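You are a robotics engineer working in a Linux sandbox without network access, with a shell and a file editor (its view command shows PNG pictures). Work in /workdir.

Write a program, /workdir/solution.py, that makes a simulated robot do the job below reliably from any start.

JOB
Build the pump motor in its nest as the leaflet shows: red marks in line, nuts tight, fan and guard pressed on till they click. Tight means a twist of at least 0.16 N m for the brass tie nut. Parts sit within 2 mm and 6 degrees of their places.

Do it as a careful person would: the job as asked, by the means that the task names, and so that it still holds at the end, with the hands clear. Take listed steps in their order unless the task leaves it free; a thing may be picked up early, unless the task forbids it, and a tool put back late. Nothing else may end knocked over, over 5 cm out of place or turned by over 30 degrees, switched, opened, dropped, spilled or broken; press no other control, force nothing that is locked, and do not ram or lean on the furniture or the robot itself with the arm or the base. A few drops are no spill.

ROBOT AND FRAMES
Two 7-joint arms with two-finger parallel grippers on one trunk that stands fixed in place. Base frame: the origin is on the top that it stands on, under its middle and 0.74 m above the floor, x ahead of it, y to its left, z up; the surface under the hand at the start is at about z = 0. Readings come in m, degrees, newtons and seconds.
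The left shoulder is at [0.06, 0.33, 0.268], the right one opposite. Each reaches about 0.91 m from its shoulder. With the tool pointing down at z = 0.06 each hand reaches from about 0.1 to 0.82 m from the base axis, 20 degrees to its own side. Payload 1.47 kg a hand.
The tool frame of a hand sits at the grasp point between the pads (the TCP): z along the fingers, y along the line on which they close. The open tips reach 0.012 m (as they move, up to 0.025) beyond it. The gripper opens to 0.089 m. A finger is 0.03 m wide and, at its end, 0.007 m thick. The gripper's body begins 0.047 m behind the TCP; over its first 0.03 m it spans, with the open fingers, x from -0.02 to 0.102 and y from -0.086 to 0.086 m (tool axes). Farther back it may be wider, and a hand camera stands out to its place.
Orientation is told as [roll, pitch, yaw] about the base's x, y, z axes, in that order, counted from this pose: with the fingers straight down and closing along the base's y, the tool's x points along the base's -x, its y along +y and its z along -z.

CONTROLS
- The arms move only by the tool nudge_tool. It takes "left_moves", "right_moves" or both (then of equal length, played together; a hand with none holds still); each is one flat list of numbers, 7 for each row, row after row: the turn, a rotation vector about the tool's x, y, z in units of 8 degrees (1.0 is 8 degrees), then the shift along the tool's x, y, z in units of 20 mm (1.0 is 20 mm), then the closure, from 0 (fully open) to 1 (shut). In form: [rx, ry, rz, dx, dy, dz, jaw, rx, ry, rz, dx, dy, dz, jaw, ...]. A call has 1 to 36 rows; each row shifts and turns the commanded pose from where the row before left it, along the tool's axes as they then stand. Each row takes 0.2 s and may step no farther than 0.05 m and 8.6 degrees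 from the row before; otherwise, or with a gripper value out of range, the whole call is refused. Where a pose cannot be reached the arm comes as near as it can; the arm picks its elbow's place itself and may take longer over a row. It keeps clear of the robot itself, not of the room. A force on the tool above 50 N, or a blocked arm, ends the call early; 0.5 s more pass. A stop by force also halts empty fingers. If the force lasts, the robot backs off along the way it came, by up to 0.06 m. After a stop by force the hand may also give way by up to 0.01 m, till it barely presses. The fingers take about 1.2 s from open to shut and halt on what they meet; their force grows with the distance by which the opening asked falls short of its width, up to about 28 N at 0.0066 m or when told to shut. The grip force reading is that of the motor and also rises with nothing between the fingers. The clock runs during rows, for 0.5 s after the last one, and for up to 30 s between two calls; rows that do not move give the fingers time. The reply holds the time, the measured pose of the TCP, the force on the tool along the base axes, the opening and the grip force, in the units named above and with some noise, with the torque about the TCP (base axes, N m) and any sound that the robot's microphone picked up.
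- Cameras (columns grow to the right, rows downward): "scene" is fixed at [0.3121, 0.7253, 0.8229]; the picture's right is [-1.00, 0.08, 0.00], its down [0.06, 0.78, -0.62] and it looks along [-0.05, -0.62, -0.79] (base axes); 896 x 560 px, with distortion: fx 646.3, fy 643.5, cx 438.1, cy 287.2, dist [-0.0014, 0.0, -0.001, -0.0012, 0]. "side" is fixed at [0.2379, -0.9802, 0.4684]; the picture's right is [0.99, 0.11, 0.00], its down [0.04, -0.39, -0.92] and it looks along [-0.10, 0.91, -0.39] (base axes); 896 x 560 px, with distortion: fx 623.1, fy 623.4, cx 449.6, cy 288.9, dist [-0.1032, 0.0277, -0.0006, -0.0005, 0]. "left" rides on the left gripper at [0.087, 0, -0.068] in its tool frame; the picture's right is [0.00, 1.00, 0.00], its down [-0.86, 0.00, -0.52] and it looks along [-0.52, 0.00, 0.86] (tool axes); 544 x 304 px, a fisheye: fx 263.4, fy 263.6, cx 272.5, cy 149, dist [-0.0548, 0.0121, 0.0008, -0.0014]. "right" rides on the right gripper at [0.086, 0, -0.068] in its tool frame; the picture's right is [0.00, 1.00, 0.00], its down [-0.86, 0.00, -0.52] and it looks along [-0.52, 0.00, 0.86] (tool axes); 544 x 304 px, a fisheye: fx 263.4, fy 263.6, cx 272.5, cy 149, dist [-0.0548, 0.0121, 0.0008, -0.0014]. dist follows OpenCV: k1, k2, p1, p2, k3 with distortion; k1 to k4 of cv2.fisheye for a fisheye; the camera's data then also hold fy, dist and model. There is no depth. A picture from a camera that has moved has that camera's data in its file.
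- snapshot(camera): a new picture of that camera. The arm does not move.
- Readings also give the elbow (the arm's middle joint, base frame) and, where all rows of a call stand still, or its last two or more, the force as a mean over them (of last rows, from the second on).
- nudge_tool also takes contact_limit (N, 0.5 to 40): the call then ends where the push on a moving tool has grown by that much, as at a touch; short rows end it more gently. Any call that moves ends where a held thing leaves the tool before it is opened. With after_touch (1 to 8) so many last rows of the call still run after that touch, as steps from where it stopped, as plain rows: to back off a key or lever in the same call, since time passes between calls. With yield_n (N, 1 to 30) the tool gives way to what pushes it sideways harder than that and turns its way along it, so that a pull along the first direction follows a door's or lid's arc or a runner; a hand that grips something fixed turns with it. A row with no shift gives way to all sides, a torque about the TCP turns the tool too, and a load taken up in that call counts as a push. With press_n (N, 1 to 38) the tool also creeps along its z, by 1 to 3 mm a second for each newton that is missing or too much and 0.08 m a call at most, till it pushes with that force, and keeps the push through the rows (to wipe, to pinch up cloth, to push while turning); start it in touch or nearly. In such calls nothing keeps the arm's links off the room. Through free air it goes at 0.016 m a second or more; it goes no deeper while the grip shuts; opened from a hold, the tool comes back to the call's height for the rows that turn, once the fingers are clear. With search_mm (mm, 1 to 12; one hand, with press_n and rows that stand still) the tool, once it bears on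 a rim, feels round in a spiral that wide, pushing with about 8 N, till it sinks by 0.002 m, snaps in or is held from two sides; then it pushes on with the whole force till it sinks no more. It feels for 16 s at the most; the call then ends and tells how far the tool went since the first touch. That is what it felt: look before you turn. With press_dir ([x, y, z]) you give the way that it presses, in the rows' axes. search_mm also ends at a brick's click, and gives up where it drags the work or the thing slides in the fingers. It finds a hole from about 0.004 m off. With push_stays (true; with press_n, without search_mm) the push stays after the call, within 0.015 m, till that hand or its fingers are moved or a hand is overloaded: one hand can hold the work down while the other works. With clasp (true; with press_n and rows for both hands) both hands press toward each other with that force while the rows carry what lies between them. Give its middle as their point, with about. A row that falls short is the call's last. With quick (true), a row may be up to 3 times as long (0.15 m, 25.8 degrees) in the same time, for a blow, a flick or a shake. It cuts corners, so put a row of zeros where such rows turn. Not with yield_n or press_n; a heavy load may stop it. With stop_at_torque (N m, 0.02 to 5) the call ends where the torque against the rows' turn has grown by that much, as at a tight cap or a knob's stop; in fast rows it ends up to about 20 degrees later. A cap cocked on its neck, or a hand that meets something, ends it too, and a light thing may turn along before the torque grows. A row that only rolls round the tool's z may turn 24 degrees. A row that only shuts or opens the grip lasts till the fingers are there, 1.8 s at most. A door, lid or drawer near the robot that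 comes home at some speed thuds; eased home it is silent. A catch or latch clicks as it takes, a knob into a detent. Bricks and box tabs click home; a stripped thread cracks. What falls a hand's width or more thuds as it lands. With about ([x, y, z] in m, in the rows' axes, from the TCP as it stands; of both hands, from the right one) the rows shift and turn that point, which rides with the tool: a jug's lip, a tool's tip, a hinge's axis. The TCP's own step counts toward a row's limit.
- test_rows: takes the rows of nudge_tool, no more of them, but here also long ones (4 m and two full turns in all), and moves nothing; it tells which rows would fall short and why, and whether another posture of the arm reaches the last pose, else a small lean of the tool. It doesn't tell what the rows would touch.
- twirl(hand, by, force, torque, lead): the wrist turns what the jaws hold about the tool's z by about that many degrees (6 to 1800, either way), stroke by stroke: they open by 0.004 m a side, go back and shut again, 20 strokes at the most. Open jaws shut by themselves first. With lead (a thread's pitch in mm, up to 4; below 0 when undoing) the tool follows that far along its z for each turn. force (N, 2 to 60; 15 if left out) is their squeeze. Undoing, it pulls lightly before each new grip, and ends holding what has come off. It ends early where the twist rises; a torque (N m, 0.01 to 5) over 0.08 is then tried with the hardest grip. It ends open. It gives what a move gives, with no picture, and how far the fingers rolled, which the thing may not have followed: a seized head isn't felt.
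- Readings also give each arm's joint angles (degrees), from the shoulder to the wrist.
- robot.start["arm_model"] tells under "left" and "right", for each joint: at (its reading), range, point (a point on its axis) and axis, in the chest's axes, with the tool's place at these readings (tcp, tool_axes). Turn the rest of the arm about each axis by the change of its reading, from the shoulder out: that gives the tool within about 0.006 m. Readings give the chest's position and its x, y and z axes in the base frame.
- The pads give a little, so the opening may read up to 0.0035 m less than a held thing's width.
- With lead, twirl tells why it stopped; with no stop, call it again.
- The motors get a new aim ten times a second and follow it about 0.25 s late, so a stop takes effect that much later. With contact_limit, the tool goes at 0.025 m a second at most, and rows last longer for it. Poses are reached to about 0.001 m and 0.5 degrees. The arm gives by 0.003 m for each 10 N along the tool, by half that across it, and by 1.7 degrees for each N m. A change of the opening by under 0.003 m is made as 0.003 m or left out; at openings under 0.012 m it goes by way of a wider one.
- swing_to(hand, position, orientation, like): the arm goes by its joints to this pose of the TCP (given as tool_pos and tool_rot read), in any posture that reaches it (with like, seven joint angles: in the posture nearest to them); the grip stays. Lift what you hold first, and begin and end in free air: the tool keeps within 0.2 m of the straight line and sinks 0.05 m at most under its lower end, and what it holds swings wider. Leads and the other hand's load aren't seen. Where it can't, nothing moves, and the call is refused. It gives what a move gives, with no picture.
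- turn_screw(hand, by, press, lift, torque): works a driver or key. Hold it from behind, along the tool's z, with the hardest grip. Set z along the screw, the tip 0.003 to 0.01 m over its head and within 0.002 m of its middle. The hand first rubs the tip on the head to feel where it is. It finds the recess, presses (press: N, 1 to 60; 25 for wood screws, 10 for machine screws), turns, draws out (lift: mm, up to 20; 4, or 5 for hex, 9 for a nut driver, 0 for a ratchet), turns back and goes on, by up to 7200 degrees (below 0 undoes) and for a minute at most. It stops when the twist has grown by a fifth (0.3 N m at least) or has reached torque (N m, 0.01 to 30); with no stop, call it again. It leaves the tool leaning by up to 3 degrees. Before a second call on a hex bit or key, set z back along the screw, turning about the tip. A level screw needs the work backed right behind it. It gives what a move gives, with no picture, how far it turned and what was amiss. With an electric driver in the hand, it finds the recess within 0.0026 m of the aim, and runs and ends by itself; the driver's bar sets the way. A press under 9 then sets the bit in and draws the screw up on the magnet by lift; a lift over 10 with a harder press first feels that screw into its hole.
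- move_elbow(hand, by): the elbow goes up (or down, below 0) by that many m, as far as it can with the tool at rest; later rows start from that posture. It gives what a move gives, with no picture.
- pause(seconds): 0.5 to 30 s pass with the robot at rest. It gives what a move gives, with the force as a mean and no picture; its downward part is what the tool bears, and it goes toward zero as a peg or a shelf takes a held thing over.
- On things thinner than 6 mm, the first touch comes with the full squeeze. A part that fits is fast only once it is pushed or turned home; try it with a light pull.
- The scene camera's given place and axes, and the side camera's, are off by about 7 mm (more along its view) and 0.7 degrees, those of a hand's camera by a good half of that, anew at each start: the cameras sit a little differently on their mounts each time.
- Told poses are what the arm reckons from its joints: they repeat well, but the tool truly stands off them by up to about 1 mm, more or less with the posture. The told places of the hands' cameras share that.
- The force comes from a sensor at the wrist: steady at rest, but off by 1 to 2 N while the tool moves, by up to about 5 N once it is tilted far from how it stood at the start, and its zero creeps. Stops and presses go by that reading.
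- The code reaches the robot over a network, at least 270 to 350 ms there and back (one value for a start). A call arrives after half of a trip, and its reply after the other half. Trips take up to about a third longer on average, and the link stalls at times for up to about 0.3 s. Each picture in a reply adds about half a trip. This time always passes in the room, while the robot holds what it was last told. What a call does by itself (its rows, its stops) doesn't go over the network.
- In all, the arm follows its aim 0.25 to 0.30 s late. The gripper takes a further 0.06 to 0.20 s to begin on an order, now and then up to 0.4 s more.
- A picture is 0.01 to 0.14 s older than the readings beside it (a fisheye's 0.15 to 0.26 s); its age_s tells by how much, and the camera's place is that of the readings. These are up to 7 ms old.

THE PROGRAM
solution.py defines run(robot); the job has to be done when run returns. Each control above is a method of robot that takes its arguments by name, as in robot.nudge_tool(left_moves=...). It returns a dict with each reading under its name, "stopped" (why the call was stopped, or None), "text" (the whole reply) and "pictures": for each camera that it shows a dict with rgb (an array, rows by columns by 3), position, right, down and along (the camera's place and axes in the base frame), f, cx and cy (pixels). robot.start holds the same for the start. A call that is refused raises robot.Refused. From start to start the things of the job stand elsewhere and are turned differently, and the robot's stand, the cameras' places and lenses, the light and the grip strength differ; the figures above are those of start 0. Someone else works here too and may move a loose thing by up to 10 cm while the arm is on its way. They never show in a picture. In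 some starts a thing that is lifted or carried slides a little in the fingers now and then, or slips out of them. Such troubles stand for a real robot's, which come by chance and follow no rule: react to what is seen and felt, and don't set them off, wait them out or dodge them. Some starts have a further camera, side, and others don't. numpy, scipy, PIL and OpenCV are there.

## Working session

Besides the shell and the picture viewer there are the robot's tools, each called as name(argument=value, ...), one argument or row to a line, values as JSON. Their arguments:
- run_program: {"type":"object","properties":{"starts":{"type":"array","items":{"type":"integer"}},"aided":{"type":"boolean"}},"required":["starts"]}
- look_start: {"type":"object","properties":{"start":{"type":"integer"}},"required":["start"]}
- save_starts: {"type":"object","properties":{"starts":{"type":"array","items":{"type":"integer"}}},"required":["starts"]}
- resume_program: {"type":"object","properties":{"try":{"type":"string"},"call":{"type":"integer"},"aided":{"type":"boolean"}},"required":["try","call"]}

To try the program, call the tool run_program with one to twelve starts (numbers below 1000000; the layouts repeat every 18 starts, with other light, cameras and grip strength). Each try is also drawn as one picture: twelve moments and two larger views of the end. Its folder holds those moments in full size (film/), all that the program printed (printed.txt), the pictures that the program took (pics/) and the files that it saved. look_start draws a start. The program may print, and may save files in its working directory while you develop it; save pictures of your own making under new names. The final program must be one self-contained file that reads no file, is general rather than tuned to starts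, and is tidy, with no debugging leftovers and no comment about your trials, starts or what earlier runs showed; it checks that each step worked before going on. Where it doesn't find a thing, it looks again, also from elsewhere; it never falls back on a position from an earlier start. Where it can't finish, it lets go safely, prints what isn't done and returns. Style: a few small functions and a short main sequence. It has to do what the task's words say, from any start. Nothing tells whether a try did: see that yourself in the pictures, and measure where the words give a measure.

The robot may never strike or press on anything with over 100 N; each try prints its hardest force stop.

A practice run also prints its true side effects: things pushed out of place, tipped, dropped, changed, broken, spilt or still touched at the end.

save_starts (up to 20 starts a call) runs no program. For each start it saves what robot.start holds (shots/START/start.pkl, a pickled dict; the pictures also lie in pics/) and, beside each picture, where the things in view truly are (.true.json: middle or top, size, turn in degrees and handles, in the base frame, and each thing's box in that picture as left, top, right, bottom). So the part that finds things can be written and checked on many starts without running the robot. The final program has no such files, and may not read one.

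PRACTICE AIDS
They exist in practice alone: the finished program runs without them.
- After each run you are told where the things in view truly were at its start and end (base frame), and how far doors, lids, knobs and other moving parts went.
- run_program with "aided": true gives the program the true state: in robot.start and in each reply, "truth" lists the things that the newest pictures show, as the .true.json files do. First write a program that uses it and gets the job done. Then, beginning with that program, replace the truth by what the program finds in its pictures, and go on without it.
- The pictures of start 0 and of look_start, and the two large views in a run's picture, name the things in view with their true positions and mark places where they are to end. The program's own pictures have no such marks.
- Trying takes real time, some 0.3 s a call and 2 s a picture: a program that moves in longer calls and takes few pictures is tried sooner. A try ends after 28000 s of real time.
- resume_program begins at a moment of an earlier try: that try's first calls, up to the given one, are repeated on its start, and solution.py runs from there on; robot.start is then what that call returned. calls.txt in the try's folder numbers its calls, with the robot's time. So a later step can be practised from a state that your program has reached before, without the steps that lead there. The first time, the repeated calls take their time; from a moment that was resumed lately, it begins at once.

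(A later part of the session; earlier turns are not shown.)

```bash
cd /workdir; cat src/p4* src/p5*
```

```text
# ---------------------------------------------------------------- hand and arm

WIDEST = 0.089
CAMERA = np.array([0.087, 0.0, -0.068])
TOLD_ZERO = np.diag([-1.0, 1.0, -1.0])


def tip_reach(gap):
    """How far the fingertips stand beyond the TCP at an opening; they swing on 57 mm links."""
    return 0.0253 - 0.057 + np.sqrt(0.057 ** 2 - (gap / 2 - 0.0085) ** 2)


def finger_boxes(gap):
    """The corners of boxes round the pads and the links behind them, in the tool frame."""
    tip, half = tip_reach(gap), gap / 2
    boxes = [((-15.5, 15.5), (0, 7.5), (-40, 0.5)), ((-10, 10), (0, 14), (-45, -9)), ((-10, 10), (0, 45), (-70, -42))]
    return [np.array([(x * MM, side * (half + y * MM), tip + z * MM) for x, y, z in itertools.product(*box)])
            for side in (1, -1) for box in boxes]


@functools.cache
def hand_balls(gap):
    """Balls (x, y, z, radius) that fill out the hand, in the tool frame."""
    finger = [(x, 3.5, z, 4) for x in (-11.5, -4, 4, 11.5) for z in (-4, -14, -28)]
    finger += [(0, 7, -16, 7), (0, 7, -30, 9), (0, 18, -48, 12), (0, 36, -66, 13)]
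    body = [(0, y, -70, 26) for y in (-27, 0, 27)] + [(0, y, -120, 37) for y in (-18, 18)]
    body += [(0, 0, -170, 42), (0, 0, -230, 48), (58, 0, -102, 12), (89, 0, -81, 20), (-48, 0, -91, 17), (-48, 0, -110, 17)]
    finger = np.array(finger) * MM + [0, gap / 2, tip_reach(gap), 0]
    return np.concatenate([finger, finger * [1, -1, 1, 1], np.array(body) * MM])


def hand_shape(gap, load=None):
    return np.concatenate([hand_balls(round(gap, 3)), load.balls]) if load else hand_balls(round(gap, 3))


def moved_balls(pose, balls):
    return np.column_stack([carry(pose, balls[:, :3]), balls[:, 3]])


class Arm:
    """One arm: its readings, its kinematics and its plain moves."""

    def __init__(self, cell, name):
        self.cell, self.name = cell, name
        start = cell.robot.start
        model = start["arm_model"][name]
        chest = frame(start["chest position"], np.array(start["chest axes"]).T)
        self.at, self.limits = np.array(model["at"]), np.array(model["range"])
        self.points, self.axes = carry(chest, model["point"]), np.array(model["axis"]) @ chest[:3, :3].T
        self.tool = chest @ frame(model["tcp"], np.array(model["tool_axes"]).T)
        self.shoulder = self.points[0]
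        self.side = np.sign(self.shoulder[1])
        self.asked_gap = WIDEST
        self.mount = inv(self.pose) @ told_place(start["pictures"][name])
        self.held, self.way = None, []      # the part in the tool's frame; the points that lead back up to free air
        self.parked = self.gripping = False

    def read(self, what):
        return self.cell.reading[f"{self.name}_{what}"]

    @property
    def pose(self):
        turned = Rotation.from_euler("xyz", self.read("tool_rot"), degrees=True)
        return frame(self.read("tool_pos"), turned.as_matrix() @ TOLD_ZERO)

    @property
    def joints(self):
        return np.array(self.read("joint angles"))

    @property
    def gap(self):
        return self.read("finger_gap")

    @property
    def load(self):
        """The held part where it is now."""
        return Thing(self.held.kind, self.pose @ self.held.pose)

    @property
    def shape(self):
        return hand_shape(self.asked_gap, self.held)

    def off(self, pose):
        return norm(self.pose[:3, 3] - pose[:3, 3])

    def chain(self, joints):
        """The tool's pose, and each joint's point and axis, at these joint angles."""
        moved, points, axes = np.eye(4), [], []
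        for point, axis, change in zip(self.points, self.axes, joints - self.at):
            points.append(carry(moved, point))
            axes.append(moved[:3, :3] @ axis)
            turned = turn(axis, change)
            moved = moved @ frame(point - turned @ point, turned)
        return moved @ self.tool, np.array(points), np.array(axes)

    def solve(self, pose, joints):
        """Joint angles for a pose, from a first guess whose third joint stays; or None."""
        free = [0, 1, 3, 4, 5, 6]
        for _ in range(20):
            tool, points, axes = self.chain(joints)
            miss = np.r_[pose[:3, 3] - tool[:3, 3], 0.3 * cv2.Rodrigues(pose[:3, :3] @ tool[:3, :3].T)[0][:, 0]]
            if norm(miss) < 0.3 * MM:
                return wrap(joints - self.limits.mean(1)) + self.limits.mean(1)
            slopes = np.c_[np.cross(axes, tool[:3, 3] - points), 0.3 * axes][free]
            step = np.degrees(np.linalg.solve(slopes @ slopes.T + 1e-5 * np.eye(6), slopes @ miss))
            joints[free] += step * min(1.0, 25 / np.abs(step).max())
        return None

    def posture(self, pose):
        """Joint angles for a pose, well within their ranges and with the elbow high; or None."""
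        if norm(carry(pose, [0, 0, -0.247]) - self.shoulder) > 0.71:
            return None
        toward, sense = bearing(pose[:3, 3] - self.shoulder), np.sign(self.axes[0, 2])
        roll = sense * wrap(toward - yaw_of(pose))
        for swivel in (0, 25, -25):
            joints = self.solve(pose, np.array([sense * toward - swivel, 0, swivel, 120, 0, 60, roll]))
            if joints is not None:
                spare = np.minimum(joints - self.limits[:, 0], self.limits[:, 1] - joints)
                if np.all(spare > [5, 5, 5, 0.5, 75, 5, 10]) and joints[1] > -68 and joints[3] > 42:
                    return joints
        return None

    def balls(self, joints, shape=None):
        """Balls that fill out the hand with its load, and balls for the links."""
        tool, points, _ = self.chain(joints)
        shoulder, elbow, wrist = points[1], points[3], points[5]
        links = [(*(a + t * (b - a)), 0.065) for a, b in ((shoulder, elbow), (elbow, wrist)) for t in (0.33, 0.66, 1)]
        return moved_balls(tool, self.shape if shape is None else shape), np.array(links)

    def cylinders(self, joints):
        """Cylinders for the room that this arm claims from the other."""
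        x, y, z, radius = np.concatenate(self.balls(joints)).T
        return np.column_stack([x, y, radius + 0.04, z - radius - 0.04, z + radius + 0.04])[radius > 0.005]

    def swing(self, pose, joints):
        told = Rotation.from_matrix(pose[:3, :3] @ TOLD_ZERO).as_euler("xyz", degrees=True)
        self.parked = False
        return self.cell.call("swing_to", hand=self.name, position=pose[:3, 3].tolist(),
                              orientation=told.tolist(), like=joints.tolist())

    def rows(self, start, pose, step, most_turn=8):
        """Rows for a straight move."""
        shift = pose[:3, 3] - start[:3, 3]
        spin = np.degrees(cv2.Rodrigues(start[:3, :3].T @ pose[:3, :3])[0][:, 0])
        count = int(np.clip(np.ceil(norm(shift) / step), max(1, np.ceil(norm(spin) / most_turn)), 30))
        rows, axes = [], start[:3, :3]
        for _ in range(count):
            rows += [*(spin / count / 8), *(axes.T @ shift / count / 0.02), self.closure]
            axes = axes @ turn(spin / count, 1)
        return [float(value) for value in rows]

    @property
    def closure(self):
        return 1.0 if self.gripping else float(np.clip(1 - self.asked_gap / WIDEST, 0, 1))

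    def still(self, count):
        return [0.0, 0.0, 0.0, 0.0, 0.0, 0.0, self.closure] * count

    def nudge(self, rows, **options):
        return self.cell.call("nudge_tool", **{f"{self.name}_moves": rows}, **options)

    def move(self, pose, step=0.04, rest=0, **options):
        return self.nudge(self.rows(self.pose, pose, step) + self.still(rest), **options)

    def rise(self, height, step=0.04, **options):
        return self.move(shifted(self.pose, height * UP), step, **options)

    def can_follow(self, poses, *row):
        rows = [value for start, end in itertools.pairwise([self.pose, *poses]) for value in self.rows(start, end, *row)]
        return "fall short" not in self.cell.robot.test_rows(**{f"{self.name}_moves": rows})["text"]

    def may_follow(self, joints, poses):
        """False where it can be told from here that the arm couldn't follow some poses from a posture."""
        sweep = [self.chain(each)[0] for each in np.linspace(self.joints, joints, 10)[1:]]
        return self.can_follow(sweep + poses, 1, 90) or not self.can_follow(sweep, 1, 90)

    def descend(self, poses):
        """Follows poses down from free air, and keeps the way back."""
        for pose in poses:
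            self.way.insert(0, self.pose[:3, 3])
            stopped = self.off(pose) > 2 * MM and self.move(pose, 5 * MM, contact_limit=10)["stopped"]
            if stopped or self.off(pose) > 5 * MM:
                raise Mishap(f"the {self.name} hand was held up on its way down")

    def withdraw(self, but=0):
        """Goes back up to free air the way it came, but for its last so many legs."""
        while len(self.way) > but:
            pose = frame(self.way[0], self.pose[:3, :3])
            for _ in range(2):
                if self.off(pose) < 2 * MM or not self.move(pose, 0.015)["stopped"]:
                    break
            self.way.pop(0)

    def open_to(self, gap):
        self.asked_gap, self.gripping, self.held = min(gap, WIDEST), False, None
        return self.nudge(self.still(1))

    def grip(self):
        self.gripping = True
        self.nudge(self.still(2))
        self.asked_gap = self.gap

    def check_hold(self):
        """Notices when the held part has slipped out."""
        if self.held and self.gap < self.asked_gap - 4 * MM:
            load, held, self.held = self.load, self.held, None
            self.nudge(self.still(6))
            self.asked_gap = self.gap
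            if self.gap < 3 * MM or self.way:
                self.cell.lost.append(load)
                self.open_to(load.kind.width * MM + 0.006)
                raise Mishap(f"the {load.kind.name} slipped out of the fingers")
            self.held = held

    def look(self):
        """A picture from the hand's camera, once the arm has come to rest."""
        self.nudge(self.still(1))
        picture = self.cell.robot.snapshot(camera=self.name)["pictures"][self.name]
        return View(picture, self)


# ---------------------------------------------------------------- the work cell

# Obstacles are upright cylinders: x, y, radius, bottom, top.
MAST = np.array([(0, 0, 0.049, 0, 0.085)]
                + [(x, 0, 0.031, 0.083, 0.112) for x in np.linspace(-0.085, 0.05, 6)]
                + [(0.01 - 0.18 * z, 0, 0.025, z - 0.03, z + 0.03) for z in np.arange(0.14, 0.8, 0.06)])
ARM_FOOT = np.array([(0, 0, 0.065, 0, 0.015), (0, 0, 0.05, 0, 0.2), (0, 0, 0.07, 0.2, 0.33), (-0.06, 0, 0.025, 0, 0.07)])
UPPER_ARM = np.array([(0, 0, 0.1, 0.2, 0.55)])
LEAFLET = np.array([0.193, 0.42, 0.265])
WALL_BEHIND_NEST = 0.46
LEAST_ROOM = 0.012
JOINT_SWEEP = np.radians([0.5, 0.5, 0.3, 0.4, 0.25, 0.3, 0.1])
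CHART_STEP = 5 * MM
CHART = grid([0.25, 0, 0], 0.85, CHART_STEP)


def distance_to(balls, cylinders):
    """The room that is left between each ball and its nearest cylinder."""
    aside = np.hypot(balls[:, :1] - cylinders[:, 0], balls[:, 1:2] - cylinders[:, 1]) - cylinders[:, 2]
    above = np.maximum(balls[:, 2:3] - cylinders[:, 4], cylinders[:, 3] - balls[:, 2:3])
    room = np.where((aside > 0) & (above > 0), np.hypot(aside, above), np.maximum(aside, above))
    return room.min(1) - balls[:, 3]


def filling(cylinders):
    """Balls that fill out cylinders."""
    return np.array([(x, y, z, radius) for x, y, radius, bottom, top in cylinders
                     for z in np.linspace(bottom, top, 2 + int((top - bottom) / radius))])


class Cell:
    """The robot and what it knows of the bench."""

    def __init__(self, robot):
        self.robot, self.reading = robot, robot.start
        self.arms = [Arm(self, name) for name in ("left", "right")]
        self.nest = self.leaflet = self.motor = None
        self.things = []        # the loose parts whose places are known
        self.lost = []          # where parts were last that have to be looked for
        self.built = []         # the parts that are home
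        self.spoilt = []        # arms and tool poses with which a grasp failed
        self.refused = []       # arms and places that they couldn't swing to
        self.doubts = 0         # how often the part in question didn't show where it was thought to be
        self.clicks = 0
        self.shown = None       # the latest view of the motor past an empty hand
        self.covered = np.ones(CHART.shape[:2], np.float32)     # 0 where the bench was seen bare

    def call(self, control, **arguments):
        self.reading = getattr(self.robot, control)(**arguments)
        self.clicks += "snap" in self.reading["text"].partition("heard")[2]
        for arm in self.arms:
            arm.check_hold()
        return self.reading

    def other(self, arm):
        return self.arms[arm is self.arms[0]]

    @property
    def ceiling(self):
        """The height that clears every loose part, wherever it stands."""
        return max(step.kind.height for step in STEPS[min(len(self.built), len(STEPS) - 1):]) + 6 * MM

    def step_of(self, kind):
        return next(step for step in STEPS[len(self.built):] if step.kind is kind)

    def obstacles(self, things=(), arm=None):
        """Cylinders for the robot's stand and some things. A swinging arm keeps off its own foot, and well off the other."""
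        feet = [ARM_FOOT + [*each.shoulder[:2], (0.015 if each is arm else 0.04) * bool(arm), 0, 0] for each in self.arms]
        return np.concatenate([MAST] + feet + [thing.cylinders for thing in things])

    def shunned(self, arm):
        """Cylinders for what the robot keeps an arm clear of even in slow moves."""
        return np.concatenate([MAST, np.concatenate([ARM_FOOT, UPPER_ARM]) + [*self.other(arm).shoulder[:2], 0, 0, 0]])

    def others(self, thing=None):
        return [each for each in self.things + self.built if each is not thing]

    def screen(self, view, sought=None):
        """Leaves the robot, the leaflet and the known parts out of a view, and charts the bench that it shows."""
        deep, wide, high = LEAFLET
        face = [(deep * (up - 1) / 2, aside * wide, up * high)
                for up in np.linspace(0.06, 0.94, 12) for aside in np.linspace(-0.465, 0.465, 16)]
        view.hide(np.column_stack([carry(self.leaflet, face), np.full(len(face), 0.02)]))
        view.hide(filling(self.obstacles(self.others(sought))))
        for arm in self.arms:
            view.hide(arm.balls(arm.joints)[1][:6 - 2 * (arm is view.arm)])
        self.chart(copy.copy(view))
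        return view

    def chart(self, view):
        """Notes where a view shows bare bench. The bench under a part that lies plainly on it counts as bare."""
        view.usable = view.usable.copy()
        for thing in self.others() + [arm.load for arm in self.arms if arm.held]:
            view.hide(filling(thing.cylinders) + [0, 0, 0, 4 * MM])
        near = norm(CHART[..., :2] - view.eye[:2], axis=-1) < 0.65 * view.eye[2]
        bare, seen = view.bare(CHART[near])
        covered, points = np.where(seen, ~bare, self.covered[near]), np.c_[CHART[near], 0 * seen]
        for thing in self.things:
            covered *= not thing.plain or distance_to(points, thing.cylinders * [1, 1, 1, 0, 1]) > 4 * MM
        self.covered[near] = covered

    def crowding(self, balls):
        """The share of the low ones among these balls that come down on something else than bare bench."""
        low = balls[balls[:, 2] - balls[:, 3] < 0.03]
        around = low[:, None, :2] + (low[:, None, 3:] + 2 * MM) * [(1, 0), (-1, 0), (0, 1), (0, -1)]
        return float(np.mean(sample(self.covered, (around - CHART[0, 0, :2])[..., ::-1] / CHART_STEP))) if len(low) else 0.0

    def room_at_wall(self, balls):
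        """The room that is left to the wall and to the leaflet before it."""
        x, y, z = carry(inv(self.leaflet), balls[:, :3]).T
        deep, wide, high = LEAFLET
        slope = (z * deep - (x + deep / 2) * high) / np.hypot(deep, high)
        leaflet = np.max([slope, np.abs(y) - wide / 2, z - high, np.abs(x) - deep / 2], 0) - 0.012
        wall = WALL_BEHIND_NEST - carry(inv(self.nest), balls[:, :3])[:, 0]
        return float(np.min(np.minimum(wall, leaflet) - balls[:, 3]))

    def room(self, arm, joints, obstacles, floor, shape=None):
        """The least room that an arm has in a posture."""
        hand, links = arm.balls(joints, shape)
        outer = np.concatenate([hand, links[3:]])
        return min(distance_to(outer, obstacles).min(), self.room_at_wall(np.concatenate([hand, links])),
                   np.min(outer[:, 2] - outer[:, 3]) - floor)

    def posture(self, arm, pose, obstacles, floor, margin, shape=None):
        """A posture for a pose with so much room all round, or None."""
        if distance_to(moved_balls(pose, arm.shape if shape is None else shape), obstacles).min() < margin:
            return None
        joints = arm.posture(pose)
        return joints if joints is not None and self.room(arm, joints, obstacles, floor, shape) >= margin else None

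    def reaches(self, arm, pose, shape):
        """Whether an arm can creep to a pose, however near its own foot that is."""
        return self.posture(arm, pose, self.shunned(arm), -5 * MM, 0, shape) is not None

    def refuses(self, arm, pose):
        return any(by is arm and norm(pose[:3, 3] - place) < 0.03 for by, place in self.refused)

    def aloft(self, arm, pose, shape=None):
        """A posture for a pose in free air, or None."""
        if self.refuses(arm, pose):
            return None
        return self.posture(arm, pose, self.obstacles(self.built, arm), self.ceiling, LEAST_ROOM, shape)

    def gateway(self, arm, pose, shape):
        """A pose that an arm can swing to, level with a given one and near it, and its posture; or None."""
        post = min(self.obstacles(), key=lambda cylinder: apart(cylinder, pose[:3, 3]) - cylinder[2])
        for aside, askew in [(0, 0), *itertools.product((0.04, 0.08, 0.12), (0, 40, -40))]:
            gate = shifted(pose, aside * direction(bearing(pose[:2, 3] - post[:2]) + askew))
            joints = self.aloft(arm, gate, shape)
            if joints is not None:
                return gate, joints
        return None

    def route(self, arm, pose, joints):
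        """Postures that lead an arm to a pose by free ways: straight, over the top, or round about."""
        other, floor = self.other(arm), self.ceiling
        obstacles = np.concatenate([self.obstacles(self.built, arm), other.cylinders(other.joints)])
        ends = [(end, self.room(arm, end, obstacles, floor) - 0.004) for end in (arm.joints, joints)]

        def free(stops, margin):
            for a, b in itertools.pairwise(stops):
                for between in np.linspace(a, b, 3 + int(np.abs(b - a) @ JOINT_SWEEP / 0.025))[1:]:
                    needed = min(margin, *(room + 0.04 * np.abs(between - end) @ JOINT_SWEEP for end, room in ends))
                    if self.room(arm, between, obstacles, floor) < needed:
                        return False
            return True

        for height in (0, 0.17, 0.22, 0.27, 0.33):
            stops = [arm.posture(shifted(end, (height - end[2, 3]) * UP))
                     for end in (arm.pose, pose) if end[2, 3] < height - 0.02]
            stops = [arm.joints] + [stop for stop in stops if stop is not None] + [joints]
            if not any(self.refuses(arm, arm.chain(stop)[0]) for stop in stops[1:-1]) and free(stops, 0.02):
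                return stops
        trees, dice = ([[arm.joints]], [[joints]]), np.random.default_rng(0)
        for attempt in range(300):
            toward = (arm.joints[0] + dice.uniform() * (joints[0] - arm.joints[0])) * np.sign(arm.axes[0, 2])
            toward += dice.normal(0, 10 + attempt / 10)
            place = arm.shoulder * [1, 1, 0] + dice.uniform(0.14, 0.45) * direction(toward) + dice.uniform(0.17, 0.5) * UP
            between = tool_pose(place, toward + dice.uniform(-160, 160))
            stop = None if self.refuses(arm, between) else arm.posture(between)
            margin = 0.02 if attempt < 60 else LEAST_ROOM
            if stop is None or self.room(arm, stop, obstacles, floor) < margin:
                continue
            joined = []
            for tree in trees:
                nearest = sorted(tree, key=lambda way: np.abs(way[-1] - stop).sum() + 40 * len(way))[:2]
                way = next((way for way in nearest if free([way[-1], stop], margin)), None)
                if way is not None:
                    tree.append(way + [stop])
                    joined.append(way)
            if len(joined) == 2:
                return joined[0] + [stop] + joined[1][::-1]
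        return None

    def travel(self, arm, pose, joints):
        """Swings an arm to a pose. Tells whether it got there."""
        stops = self.route(arm, pose, joints)
        for a, b in itertools.pairwise(stops or []):
            for stop in np.linspace(a, b, 2 + int(abs(b[0] - a[0]) / 80))[1:]:
                goal = pose if np.allclose(stop, joints) else arm.chain(stop)[0]
                try:
                    if arm.swing(goal, stop)["stopped"]:
                        return False
                except self.robot.Refused:
                    self.refused.append((arm, goal[:3, 3]))
                    return False
        return stops is not None and arm.off(pose) < 5 * MM

    def parkings(self, arm):
        """Poses and postures out of the way, as far to the arm's own side as the wall allows."""
        inward = bearing(self.nest[:3, 3] - arm.shoulder)
        for toward, radius in itertools.product((95, 70, 45, 20, 0, -20, -40), (0.42, 0.3)):
            sweep = [arm.shoulder + radius * direction(on) for on in np.linspace(inward, arm.side * toward, 8)]
            if self.room_at_wall(np.array([(x, y, 0.4, 0.09) for x, y, _ in sweep])) < 0:
                continue
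            for twist in (0, 90, -90):
                pose = tool_pose(sweep[-1] * [1, 1, 0] + 0.38 * UP, arm.side * toward + twist)
                joints = self.posture(arm, pose, self.obstacles((), arm), self.ceiling, 0.03)
                if joints is not None:
                    yield pose, joints
                    break

    def make_way(self, arm, joints):
        """Parks the other arm. Tells whether it is clear of this one's next posture."""
        other = self.other(arm)

        def apart_at(posture):
            return distance_to(np.concatenate(arm.balls(joints)), other.cylinders(posture)).min() > 0.02

        if not (other.parked and apart_at(other.joints)):
            spots = itertools.islice((spot for spot in self.parkings(other) if apart_at(spot[1])), 3)
            other.parked = any(self.travel(other, *spot) for spot in spots)
        return apart_at(other.joints)

    def look_at(self, target, higher=0.0, places=None, arms=None, headings=range(0, 360, 30)):
        """A screened view of a point from as straight above as can be, or None.

        Places for the camera are: how far aside, toward where, and how much higher still."""
        if places is None:
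            places = [(0, 0, 0), (0, 0, 0.04), (0, 0, 0.1), *itertools.product((0.05, 0.1, 0.16), range(0, 360, 45), (0, 0.06))]
        options, failures = [], 0
        for arm, heading, (aside, toward, still_higher) in itertools.product(arms or self.arms, headings, places):
            eye = np.r_[target[:2], self.ceiling + 0.135 + higher + still_higher] + aside * direction(toward)
            pitch = 20 + 50 * higher + np.degrees(np.arctan2((target - eye) @ direction(heading), eye[2] - target[2]))
            roll = abs(wrap(heading - bearing(target - arm.shoulder)))
            cost = 10 * aside + 8 * still_higher + 0.3 * arm.parked + roll / 500 + abs(apart(target, arm.shoulder) - 0.38) / 2
            options.append((cost, arm, eye, tool_pose([0, 0, 0], heading, pitch)))
        for _, arm, eye, pose in sorted(options, key=lambda option: option[0]):
            pose, sight = shifted(pose, eye - carry(pose, CAMERA)), np.linspace(eye, target, 24)
            sight = np.column_stack([sight, np.full(len(sight), 0.012)])[sight[:, 2] > target[2] + 0.04]
            joints = self.aloft(arm, pose) if distance_to(sight, self.obstacles(self.built)).min() > 0 else None
            if joints is None:
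                continue
            if self.make_way(arm, joints) and self.travel(arm, pose, joints):
                return self.screen(arm.look())
            failures += 1
            if failures == 8:
                break
        return None
```

```bash
cd /workdir; cat src/p6* src/p7*
```

```text
# ---------------------------------------------------------------- finding and measuring parts

SURVEY = [(x * (-1) ** row - 0.03, y, 0) for row, y in enumerate(np.linspace(0.5, -0.5, 6)) for x in (0.13, -0.13)]
SEARCH = [(x, y, 0) for x in (-0.28, -0.06, 0.16) for y in np.linspace(-0.66, 0.66, 7)]


def fit_part(views, thing, aside, up, rock):
    """The worth and the place of a part's outline, within so many mm aside and up, and degrees of tilt."""
    worth, pose = fit_pose(views, thing.kind.outline, thing.pose, (aside, aside, up, rock, rock, 3 if thing.kind.period else 0.01))
    return worth, Thing(thing.kind, pose)


def judge(views, thing, free=False):
    """How sure it is that a part is about there (1 is sure enough), and its exact place. If free, it may rise and tilt."""
    alike, thing = refine(views, thing, (2.5, 2.5, 2 * free, 7 * free, 7 * free, 6), 6 if free else 4)
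    if thing.aslant > 60:
        return alike / 0.5, thing
    period = thing.kind.period or 1
    spreads, spins = (2, 3, 5) if free else (2, 0.2, 0.05), lattice(yaw=wrap(np.arange(0, period, 3), period))
    pose = scan_outline(views, thing.kind.outline, fit_part(views, thing, *spreads)[1].pose @ spins)
    worth, thing = fit_part(views, Thing(thing.kind, pose), *spreads)
    return np.sqrt(max(alike, 0) * worth) / 0.48, thing


def measure(views, thing):
    """As judge; the part keeps its height and tilt unless the views clearly show others."""
    free = judge(views, thing, free=True)
    kept = judge(views, free[1].levelled if free[1].plain else thing)
    return free if not free[1].plain and free[0] > kept[0] + 0.15 else kept


def surest(findings):
    return max(findings, key=lambda finding: finding[0], default=(0, None))


def inspect(cell, kind, spot, rests):
    """Looks for a part round a spot; from two more sides where it doesn't plainly stand there. Returns as judge."""
    views = [cell.look_at(spot * [1, 1, 0])]
    if views[0] is None:
        return 0, None
    search = [(views[0], spot, 0.13)]
    best = surest(judge(views, thing) for _, thing in recognise(views, kind, [kind.rest], search)[:3])
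    if best[0] >= 1:
        return best
    found = recognise(views, kind, rests, search)
    if not found or found[0][0] < 0.3:
        return best
    spot, heading = found[0][1].centre, yaw_of(views[0].tool)
    for toward in (heading + 60, heading - 60):
        places = [(aside, toward + more, 0) for aside in (0.1, 0.15) for more in (0, 45, -45)]
        views += filter(None, [cell.look_at(spot, places=places, arms=[views[0].arm])])
    return surest([best] + [measure(views, thing) for thing in [thing for _, thing in found if apart(thing.centre, spot) < 0.025][:4]])


def hints(views, kind, rests, count):
    """So many spots, well apart, at which the views hint at a part."""
    spots = []
    for alike, thing in recognise(views, kind, rests, [(view, view.eye, 0.55 * view.eye[2]) for view in views]):
        spots += [thing.centre] * bool(alike > 0.2 and all(apart(thing.centre, spot) > 0.04 for spot in spots))
    return spots[:count]


def leads(cell, kind, last, survey):
    """Spots at which to look for a part, and how it may lie: where it was last, where a survey hints at it, then all over."""
    if last:
        yield last.centre, kind.any_way
    for rests in ([kind.rest], kind.standing):
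        yield from ((spot, kind.standing) for spot in hints(survey, kind, rests, 3))
    for area in sorted(carry(cell.nest, SEARCH), key=lambda area: apart(area, last.centre if last else cell.nest[:3, 3])):
        views = list(filter(None, [cell.look_at(area, 0.1)]))
        yield from ((spot, kind.any_way) for spot in hints(views, kind, kind.any_way, 2))


def locate(cell, kind, survey=()):
    """Finds a part that is not yet known. The longer nothing better turns up, the less sure a find has to be."""
    last = next((thing for thing in cell.lost if thing.kind is kind), None)
    best, visited = (0, None), []
    for spot, rests in leads(cell, kind, last, survey):
        if all(apart(spot, each) > 0.04 or len(rests) > tried for each, tried in visited):
            best = surest([best, inspect(cell, kind, spot, rests)])
            visited.append((spot, len(rests)))
        if best[0] >= np.clip(1.12 - 0.04 * len(visited), 0.75, 1):
            break
    if best[0] < 0.7:
        raise Trouble(f"the {kind.name} can't be found")
    cell.lost = [thing for thing in cell.lost if thing is not last]
    cell.things.append(best[1])
    return best[1]


def whereabouts(cell, kind):
    """The part of a kind that was handled last; it is looked for if it is lost."""
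    if any(thing.kind is kind for thing in cell.lost):
        return locate(cell, kind)
    return [thing for thing in cell.things if thing.kind is kind][-1]


def confirm(cell, thing, finding):
    """Updates a part's place from a finding, or counts the part as lost."""
    cell.things.remove(thing)
    if finding[0] < max(0.6 - 0.07 * cell.doubts, 0.35):
        cell.lost.append(thing)
        cell.doubts += 1
        raise Mishap(f"the {thing.kind.name} is not where it was")
    cell.things.append(finding[1])
    return finding[1]


def in_sight(view, outline, pose, cylinders):
    """The part of an outline that no cylinder hides."""
    points = carry(pose, outline[:, :3])
    rays = points + np.linspace(0.01, 0.8, 40)[:, None, None] * (view.eye - points)
    room = distance_to(np.c_[rays.reshape(-1, 3), np.zeros(rays.size // 3)], cylinders)
    return outline[room.reshape(len(rays), -1).min(0) > 0.5 * MM]


def motor_outline(cell, view, hiding, kinds=None):
    """The edges of the motor as far as it is built, or else of the nest, that a view shows past some cylinders."""
    if not cell.built:
        return placed(in_sight(view, NEST, cell.nest, hiding), inv(cell.motor) @ cell.nest)
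    shown = []
    for index, (thing, step) in enumerate(zip(cell.built, STEPS)):
        covers = np.concatenate([hiding] + [thing.cylinders for thing in cell.built[index + 1:]])
        if kinds is None or thing.kind in kinds:
            shown.append(placed(in_sight(view, thing.kind.outline, cell.motor @ step.seat, covers), step.seat))
    return np.concatenate(shown)


def sight_motor(cell, view, held=None):
    """The worth and the motor's pose as a view shows it past a held part."""
    outline = motor_outline(cell, view, Thing(held.kind, view.tool @ held.pose).cylinders if held else MAST)
    steps = np.arange(-3, 3.1, 0.75)
    pose = scan_outline([view], outline, cell.motor @ lattice(x=steps, y=steps, yaw=(0, -2, 2)))
    return fit_pose([view], outline, pose, (1.5, 1.5, 0.01, 0.01, 0.01, 1.5), (2, 1.5, 1, 1))


def sight_load(views, load):
    """The held part as views of it show it; it may have slid in the fingers."""
    views = [copy.copy(view) for view in views]
    for view in views:
        view.pose = views[-1].pose
    tool, kept = views[-1].tool, fit_part(views, load, 1, 0.2, 0.1)
    pads = tool @ frame([0, 0, 0.02])
    slides = pads @ lattice(x=np.arange(-8, 8.1), z=np.arange(-3, 10.1), pitch=range(-15, 16, 5)) @ inv(pads)
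    slid = fit_part(views, Thing(load.kind, scan_outline(views, load.kind.outline, slides @ load.pose)), 1, 1, 2)
    return slid[1] if slid[0] > kept[0] + 0.15 else kept[1]


def seated(cell, view, step):
    """Whether a view shows a part at its seat rather than anywhere above it."""
    seat = sight_motor(cell, view)[1] @ step.seat
    pose = scan_outline([view], step.kind.outline, seat @ lattice(x=(0, -0.6, 0.6), y=(0, -0.6, 0.6), z=range(-1, 12)))
    worth, thing = fit_part([view], Thing(step.kind, pose), 0.5, 1, 0.05)
    return worth > 0.15 and thing.position[2] - seat[2, 3] < 3 * MM


def mark_angle(cell, view):
    """By how many degrees a view shows the eccentric's red mark turned out of line."""
    motor, outline = sight_motor(cell, view)[1], motor_outline(cell, view, MAST, (ECCENTRIC, RED_BEARING))
    poses = motor @ lattice(yaw=range(360))
    red = sample(redness(view.blurred(1)), view.pixels(carry(poses, MM * np.array([(21, 0, 88.3), (22.5, 0, 88.3)]))))
    middle = ndimage.gaussian_filter1d(red.sum(1), 5, mode="wrap").argmax()
    steps = np.arange(-2.5, 2.6, 0.5)
    pose = scan_outline([view], outline, poses[middle] @ lattice(x=steps, y=steps, yaw=range(-8, 9, 2)))
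    pose = fit_pose([view], outline, pose, (1, 1, 0.01, 0.01, 0.01, 3), (1.5, 1, 1))[1]
    return yaw_of(inv(motor + cell.nest @ upright([0, 0, 0], -90)) @ pose)


def find_nest(cell):
    """Finds the nest and, behind it, the leaflet; where they don't show, the hands look round from higher up."""
    views = [View(picture) for picture in cell.robot.start["pictures"].values()]
    for heading in (0, 50, -50, None):
        score, nest = spot_nest(views)
        if score > 0.05:
            turned = [nest @ upright([0, 0, 0], degrees) for degrees in (0, 90, -90) if abs(yaw_of(nest) + degrees) < 75]
            score, cell.leaflet, cell.nest = surest((*fit_leaflet(views, each), each) for each in turned)
            if score > 0.25 * len(views):
                return
        if heading is None:
            raise Trouble("the nest and the leaflet can't be found")
        for arm in cell.arms:
            arm.move(tool_pose([0.3, 0.2 * arm.side, 0.4], yaw_of(arm.pose) + heading, 10))
        views = [arm.look() for arm in cell.arms] + [View(cell.robot.snapshot(camera="scene")["pictures"]["scene"])]


def calibrate_cameras(cell):
    """Learns from views of the nest how each hand's camera truly sits, and where the nest is. Returns some of the views."""
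    for arm in cell.arms:
        middle, views = cell.nest[:3, 3], []
        for twist, higher, aside in ((-135, 0, 0), (-45, 0, 0), (0, 0.09, 0), (0, 0, 0.11), (45, 0, 0), (135, 0, 0)):
            heading = bearing(middle - arm.shoulder) + twist
            places = [(aside + more, heading + toward, up) for more in (0, 0.06) for toward in (0, 90, 180, 270) for up in (0, 0.05)]
            views += filter(None, [cell.look_at(middle, higher, places, [arm], [heading + more for more in (0, -20, 20)])])
        if len(views) < 2:
            raise Trouble(f"the {arm.name} hand can't look at the nest")
        arm.mount, cell.nest, worth = calibrate(views, cell.nest)
        if worth < 0.2:
            raise Trouble(f"the {arm.name} camera doesn't show the nest clearly")
    cell.motor = cell.nest @ upright([0, 0, 0], -90)
    for view in views:
        view.pose = view.tool @ view.arm.mount
    return views[:2] + views[4:5]

# ---------------------------------------------------------------- planning grasps

LEAST_LEAN, MOST_LEAN = -43, 63
BY_THE_NEST = 0.15      # within this distance the motor may be in the way of a hand
DIRECT, BY_STANDING, BY_LAYING = range(3)      # a part goes home at once, or is first stood up or laid on its side
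PAD_CORNERS = MM * np.array([(x, 0, z) for x in (-15, 15) for z in (0, -35)])
PAD_SHIFTS = MM * np.array([(x, 0, z) for x in range(-24, 25, 2) for z in np.arange(-14, 22, 1.0)])


@dataclass
class Way:
    """A way for an arm: a swing to a gate in free air, then straight moves through some poses toward a goal."""
    arm: Arm
    gate: np.ndarray
    joints: np.ndarray
    poses: list
    goal: np.ndarray


@dataclass
class Taking:
    """A way to take a part."""
    way: Way
    thing: Thing
    grasp: np.ndarray       # the tool's pose in the part's frame
    rank: int


def approach_gap(kind):
    return min(kind.width * MM + 0.016, WIDEST)


def setting(kind, axes):
    """How a hand with these axes in a part's frame sets it down, and at which lean. A squat part may tip the last bit."""
    standing, slack = lean_of(kind.rest[2, :3] @ axes), 16 * (kind.height < 0.02)
    for rank, lean in ((BY_STANDING, standing), (BY_LAYING, wrap(standing - 90)), (BY_LAYING, wrap(standing + 90))):
        if LEAST_LEAN < lean < MOST_LEAN + slack:
            return rank, min(lean, 60)
    return None, None


def grasp_of(kind, axes, ups):
    """The tool's pose in a part's frame with the pads well on it, and clear of the bench with any of these ways up; or None."""
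    reach = tip_reach(kind.width * MM)
    if axes[2, 2] < -0.999:
        return backed(frame(np.array([kind.middle, 0, kind.tips]) * MM, axes), reach)
    line = np.array([(kind.middle, 0, z) for z in np.arange(kind.band[0] + 0.5, kind.band[1])]) * MM
    tips = line[min(len(line) // 2, 18)] + PAD_SHIFTS @ axes.T
    corners = tips[:, None] + PAD_CORNERS @ axes.T
    clear = corners[..., 2].min(1) > (kind.ledge + 1.4) * MM
    for up in ups:
        clear &= (corners @ up).min(1) > np.min(kind.skin @ up) + 1.4 * MM
    x, _, z = np.moveaxis((line - tips[:, None]) @ axes, -1, 0) / MM
    cover = np.clip(np.min([15 - np.abs(x), -z, z + 30], 0), 0, 6).sum(1)
    scores, hand, solid = clear * (cover - 30 * norm(PAD_SHIFTS, axis=1)), hand_shape(approach_gap(kind)), Thing(kind, frame())
    for index in np.argsort(-scores)[:np.sum(scores > max(5, 0.6 * scores.max()))]:
        grasp = backed(frame(tips[index], axes), reach)
        if distance_to(moved_balls(grasp, hand[hand[:, 3] > 0.01]), solid.cylinders).min() > 1.5 * MM:
            return grasp
    return None


def grasps(thing, rank):
    """The grasps of one rank that a hand can get at a part as it lies: the part, the grasp and how awkward it is."""
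    kind = thing.kind
    pitches = range(-180, 180, 10 if kind.headings is ANY_WAY else 5)
    for thing, heading, pitch in itertools.product([thing, thing.flipped][:1 + kind.reversible], kind.headings, pitches):
        axes = tool_pose([0, 0, 0], heading, pitch)[:3, :3]
        up, (result, lean) = thing.pose[2, :3] @ axes, setting(kind, axes)
        suits = thing.plain and pitch == 0 if rank == DIRECT else result == rank
        if suits and LEAST_LEAN < lean_of(up) < MOST_LEAN and abs(up[1]) < (0.7 if pitch == 0 else 0.14):
            grasp = grasp_of(kind, axes, [axes @ up, axes @ tool_pose([0, 0, 0], 0, lean)[2, :3]])
            if grasp is not None:
                yield thing, grasp, abs(lean_of(up)) / 40 + abs(lean) / 40 + abs(up[1])


def way_down(cell, arm, goal, held, obstacles):
    """The way down to a low pose, clear for the open hand and for the held part; or None.

    It is upright, or else ends along the fingers. Its poses are one high up and one from where the camera shows the part."""
    hand, stand = hand_shape(approach_gap(held.kind)), cell.obstacles()
    if distance_to(moved_balls(goal, hand), obstacles).min() < 1.5 * MM or not cell.reaches(arm, goal, hand):
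        return None
    shape = np.concatenate([hand, held.balls])
    over = np.max(carry(goal, held.balls[:, :3])[:, 2]) + 0.03 - carry(goal, [0, 0, 0.025])[2]
    for bend in [shifted(goal, over * UP)] + [shifted(backed(goal, back), 4 * MM * UP) for back in (0.05, 0.09, 0.14)]:
        balls = moved_balls(bend, shape)
        high = shifted(bend, max(cell.ceiling + 0.02 - np.min(balls[:, 2] - balls[:, 3]), 0.04) * UP)
        poses = np.concatenate([np.linspace(goal, bend, 8)[1:], np.linspace(bend, high, 8)[1:]])
        free = all(distance_to(moved_balls(pose, balls), solids).min() > 1.5 * MM
                   for pose in poses for balls, solids in ((hand, obstacles), (held.balls, stand)))
        gateway = free and cell.reaches(arm, bend, hand) and cell.reaches(arm, high, hand) and cell.gateway(arm, high, shape)
        if gateway:
            return Way(arm, *gateway, [high, bend], goal)
    return None


def fittings(cell, step, arm, held):
    """Ways to bring a held part home, best first. Their poses are beside the seat, high over it, and just over the motor."""
    obstacles = cell.obstacles([thing for thing in cell.things if thing.kind is not step.kind])
    grasp, hand = inv(held.pose), hand_shape(step.kind.width * MM + 0.006)
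    bottom = step.seat[2, 3] + step.kind.skin[:, 2].min()
    low = max([thing.cylinders[:, 4].max() for thing in cell.built], default=0.02) + 0.022 - bottom
    spins = [spin for spin in range(0, 360, step.kind.period or 15)
             if np.abs(wrap(yaw_of(grasp) + spin - np.array(step.headings))).min() < 7.6]
    outward = bearing(cell.motor[:3, 3] - arm.shoulder) - yaw_of(cell.motor) - yaw_of(grasp)
    spins.sort(key=lambda spin: abs(wrap(spin - outward)))
    for (aside, leeway), spin in itertools.product(((0.045, 0.02), (0.02, 4 * MM)), spins):
        home = cell.motor @ step.seat @ upright([0, 0, 0], spin) @ grasp
        high = shifted(home, max(low, cell.ceiling + 0.02 - bottom) * UP)
        poses = [high @ frame([-aside, 0, 0]), high, shifted(home, low * UP)]
        strokes = [home @ upright([0, 0, 0], twist) for twist in (-95, -50, 50, 95) if step.kind is NUT]
        free = (all(distance_to(moved_balls(pose, hand), obstacles).min() > room
                    for some, room in (([home, *poses], 4 * MM), (strokes, leeway)) for pose in some)
                and all(cell.reaches(arm, pose, hand) for pose in [home, *poses[:2]]))
        gateway = free and cell.gateway(arm, poses[0], hand_shape(step.kind.width * MM, held))
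        if gateway:
            yield Way(arm, *gateway, poses, home)


def takings(cell, thing, worst=BY_LAYING):
    """Ways to take a part, best first. Grasps like those that have failed come late."""
    obstacles, hand, fits = cell.obstacles(cell.others(thing)), hand_shape(approach_gap(thing.kind)), {}
    for rank in range(worst + 1):
        options = []
        for (posed, grasp, awkward), arm in itertools.product(grasps(thing, rank), cell.arms):
            pose = posed.pose @ grasp
            place = pose[:3, 3]
            unlike = min((np.abs(pose - each).sum() for by, each in cell.spoilt
                          if by is arm and apart(place, each[:3, 3]) < 0.03), default=2)
            balls = moved_balls(pose, hand)
            tight = max(0.03 - distance_to(balls[balls[:, 3] > 0.015], cell.shunned(arm)).min(), 0)
            cost = (awkward + 8 * cell.crowding(balls) + 40 * tight + 0.3 * arm.parked - min(unlike, 2)
                    + abs(wrap(yaw_of(pose) - bearing(place - arm.shoulder))) / 360 + 3 * abs(apart(place, arm.shoulder) - 0.4))
            options += [(cost, arm, posed, grasp)] * bool(unlike > 0.1)
        for _, arm, posed, grasp in sorted(options, key=lambda option: option[0]):
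            held, key = Thing(thing.kind, inv(grasp)), (arm, round(yaw_of(grasp)) * bool(thing.kind.period))
            if rank == DIRECT and key not in fits:
                fits[key] = any(fittings(cell, cell.step_of(thing.kind), arm, held))
            way = (rank > DIRECT or fits[key]) and way_down(cell, arm, posed.pose @ grasp, held, obstacles)
            if way:
                yield Taking(way, posed, grasp, rank)


def bare_spots(cell, arm, kind, lean):
    """Places on the bench at which an arm may set a part down; first the roomy ones that both hands reach with ease."""
    spots = CHART[::4, ::4].reshape(-1, 3)
    room = np.minimum(ndimage.distance_transform_edt(cell.covered < 0.5)[::4, ::4].ravel() * CHART_STEP,
                      distance_to(np.c_[spots + 0.01 * UP, 0 * spots[:, 0]], cell.obstacles(cell.others())))
    own, other, nest = (norm(spots[:, :2] - point[:2], axis=1) for point in (arm.shoulder, cell.other(arm).shoulder, cell.nest[:3, 3]))
    costs = (np.abs(own - 0.4 - 0.2 * np.sin(np.radians(lean))) + np.maximum(np.abs(other - 0.45) - 0.12, 0) + 0.3 * nest
             + 3 * np.maximum(0.2 - spots[:, 0], 0) + 6 * np.maximum(kind.radius + 0.04 - room, 0))
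    order = np.argsort(costs)
    return spots[order[(room[order] > 0.035) & (nest[order] > BY_THE_NEST + 0.01)]]


def puttings(cell, arm):
    """Ways to set the held part down so that it is better to take, each with the part as it will then lie."""
    held, obstacles = arm.held, cell.obstacles(cell.others())
    rank, lean = setting(held.kind, held.pose[:3, :3].T)
    if rank is None:
        rank, lean = BY_LAYING, 0
    spots, misses = bare_spots(cell, arm, held.kind, lean)[:200], 0
    for choosy, spot, twist in itertools.product((True, False), spots, (0, 90, -90, 45, -45, 150, -150)):
        pose = tool_pose([0, 0, 0], bearing(spot - arm.shoulder) + twist, lean)
        thing = Thing(held.kind, pose @ held.pose)
        pose = shifted(pose, spot - [*thing.centre[:2], thing.balls[:, 2].min()])
        thing = Thing(held.kind, pose @ held.pose)
        balls = moved_balls(pose, hand_shape(approach_gap(held.kind), held))
        if choosy and misses > 60 or cell.crowding(balls) or distance_to(balls, obstacles).min() < 8 * MM:
            continue
        way = way_down(cell, arm, pose, held, obstacles)
        if way and choosy and not any(takings(cell, thing.levelled if rank == BY_STANDING else thing, rank - 1)):
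            misses += 1
        elif way:
            yield way, thing
```

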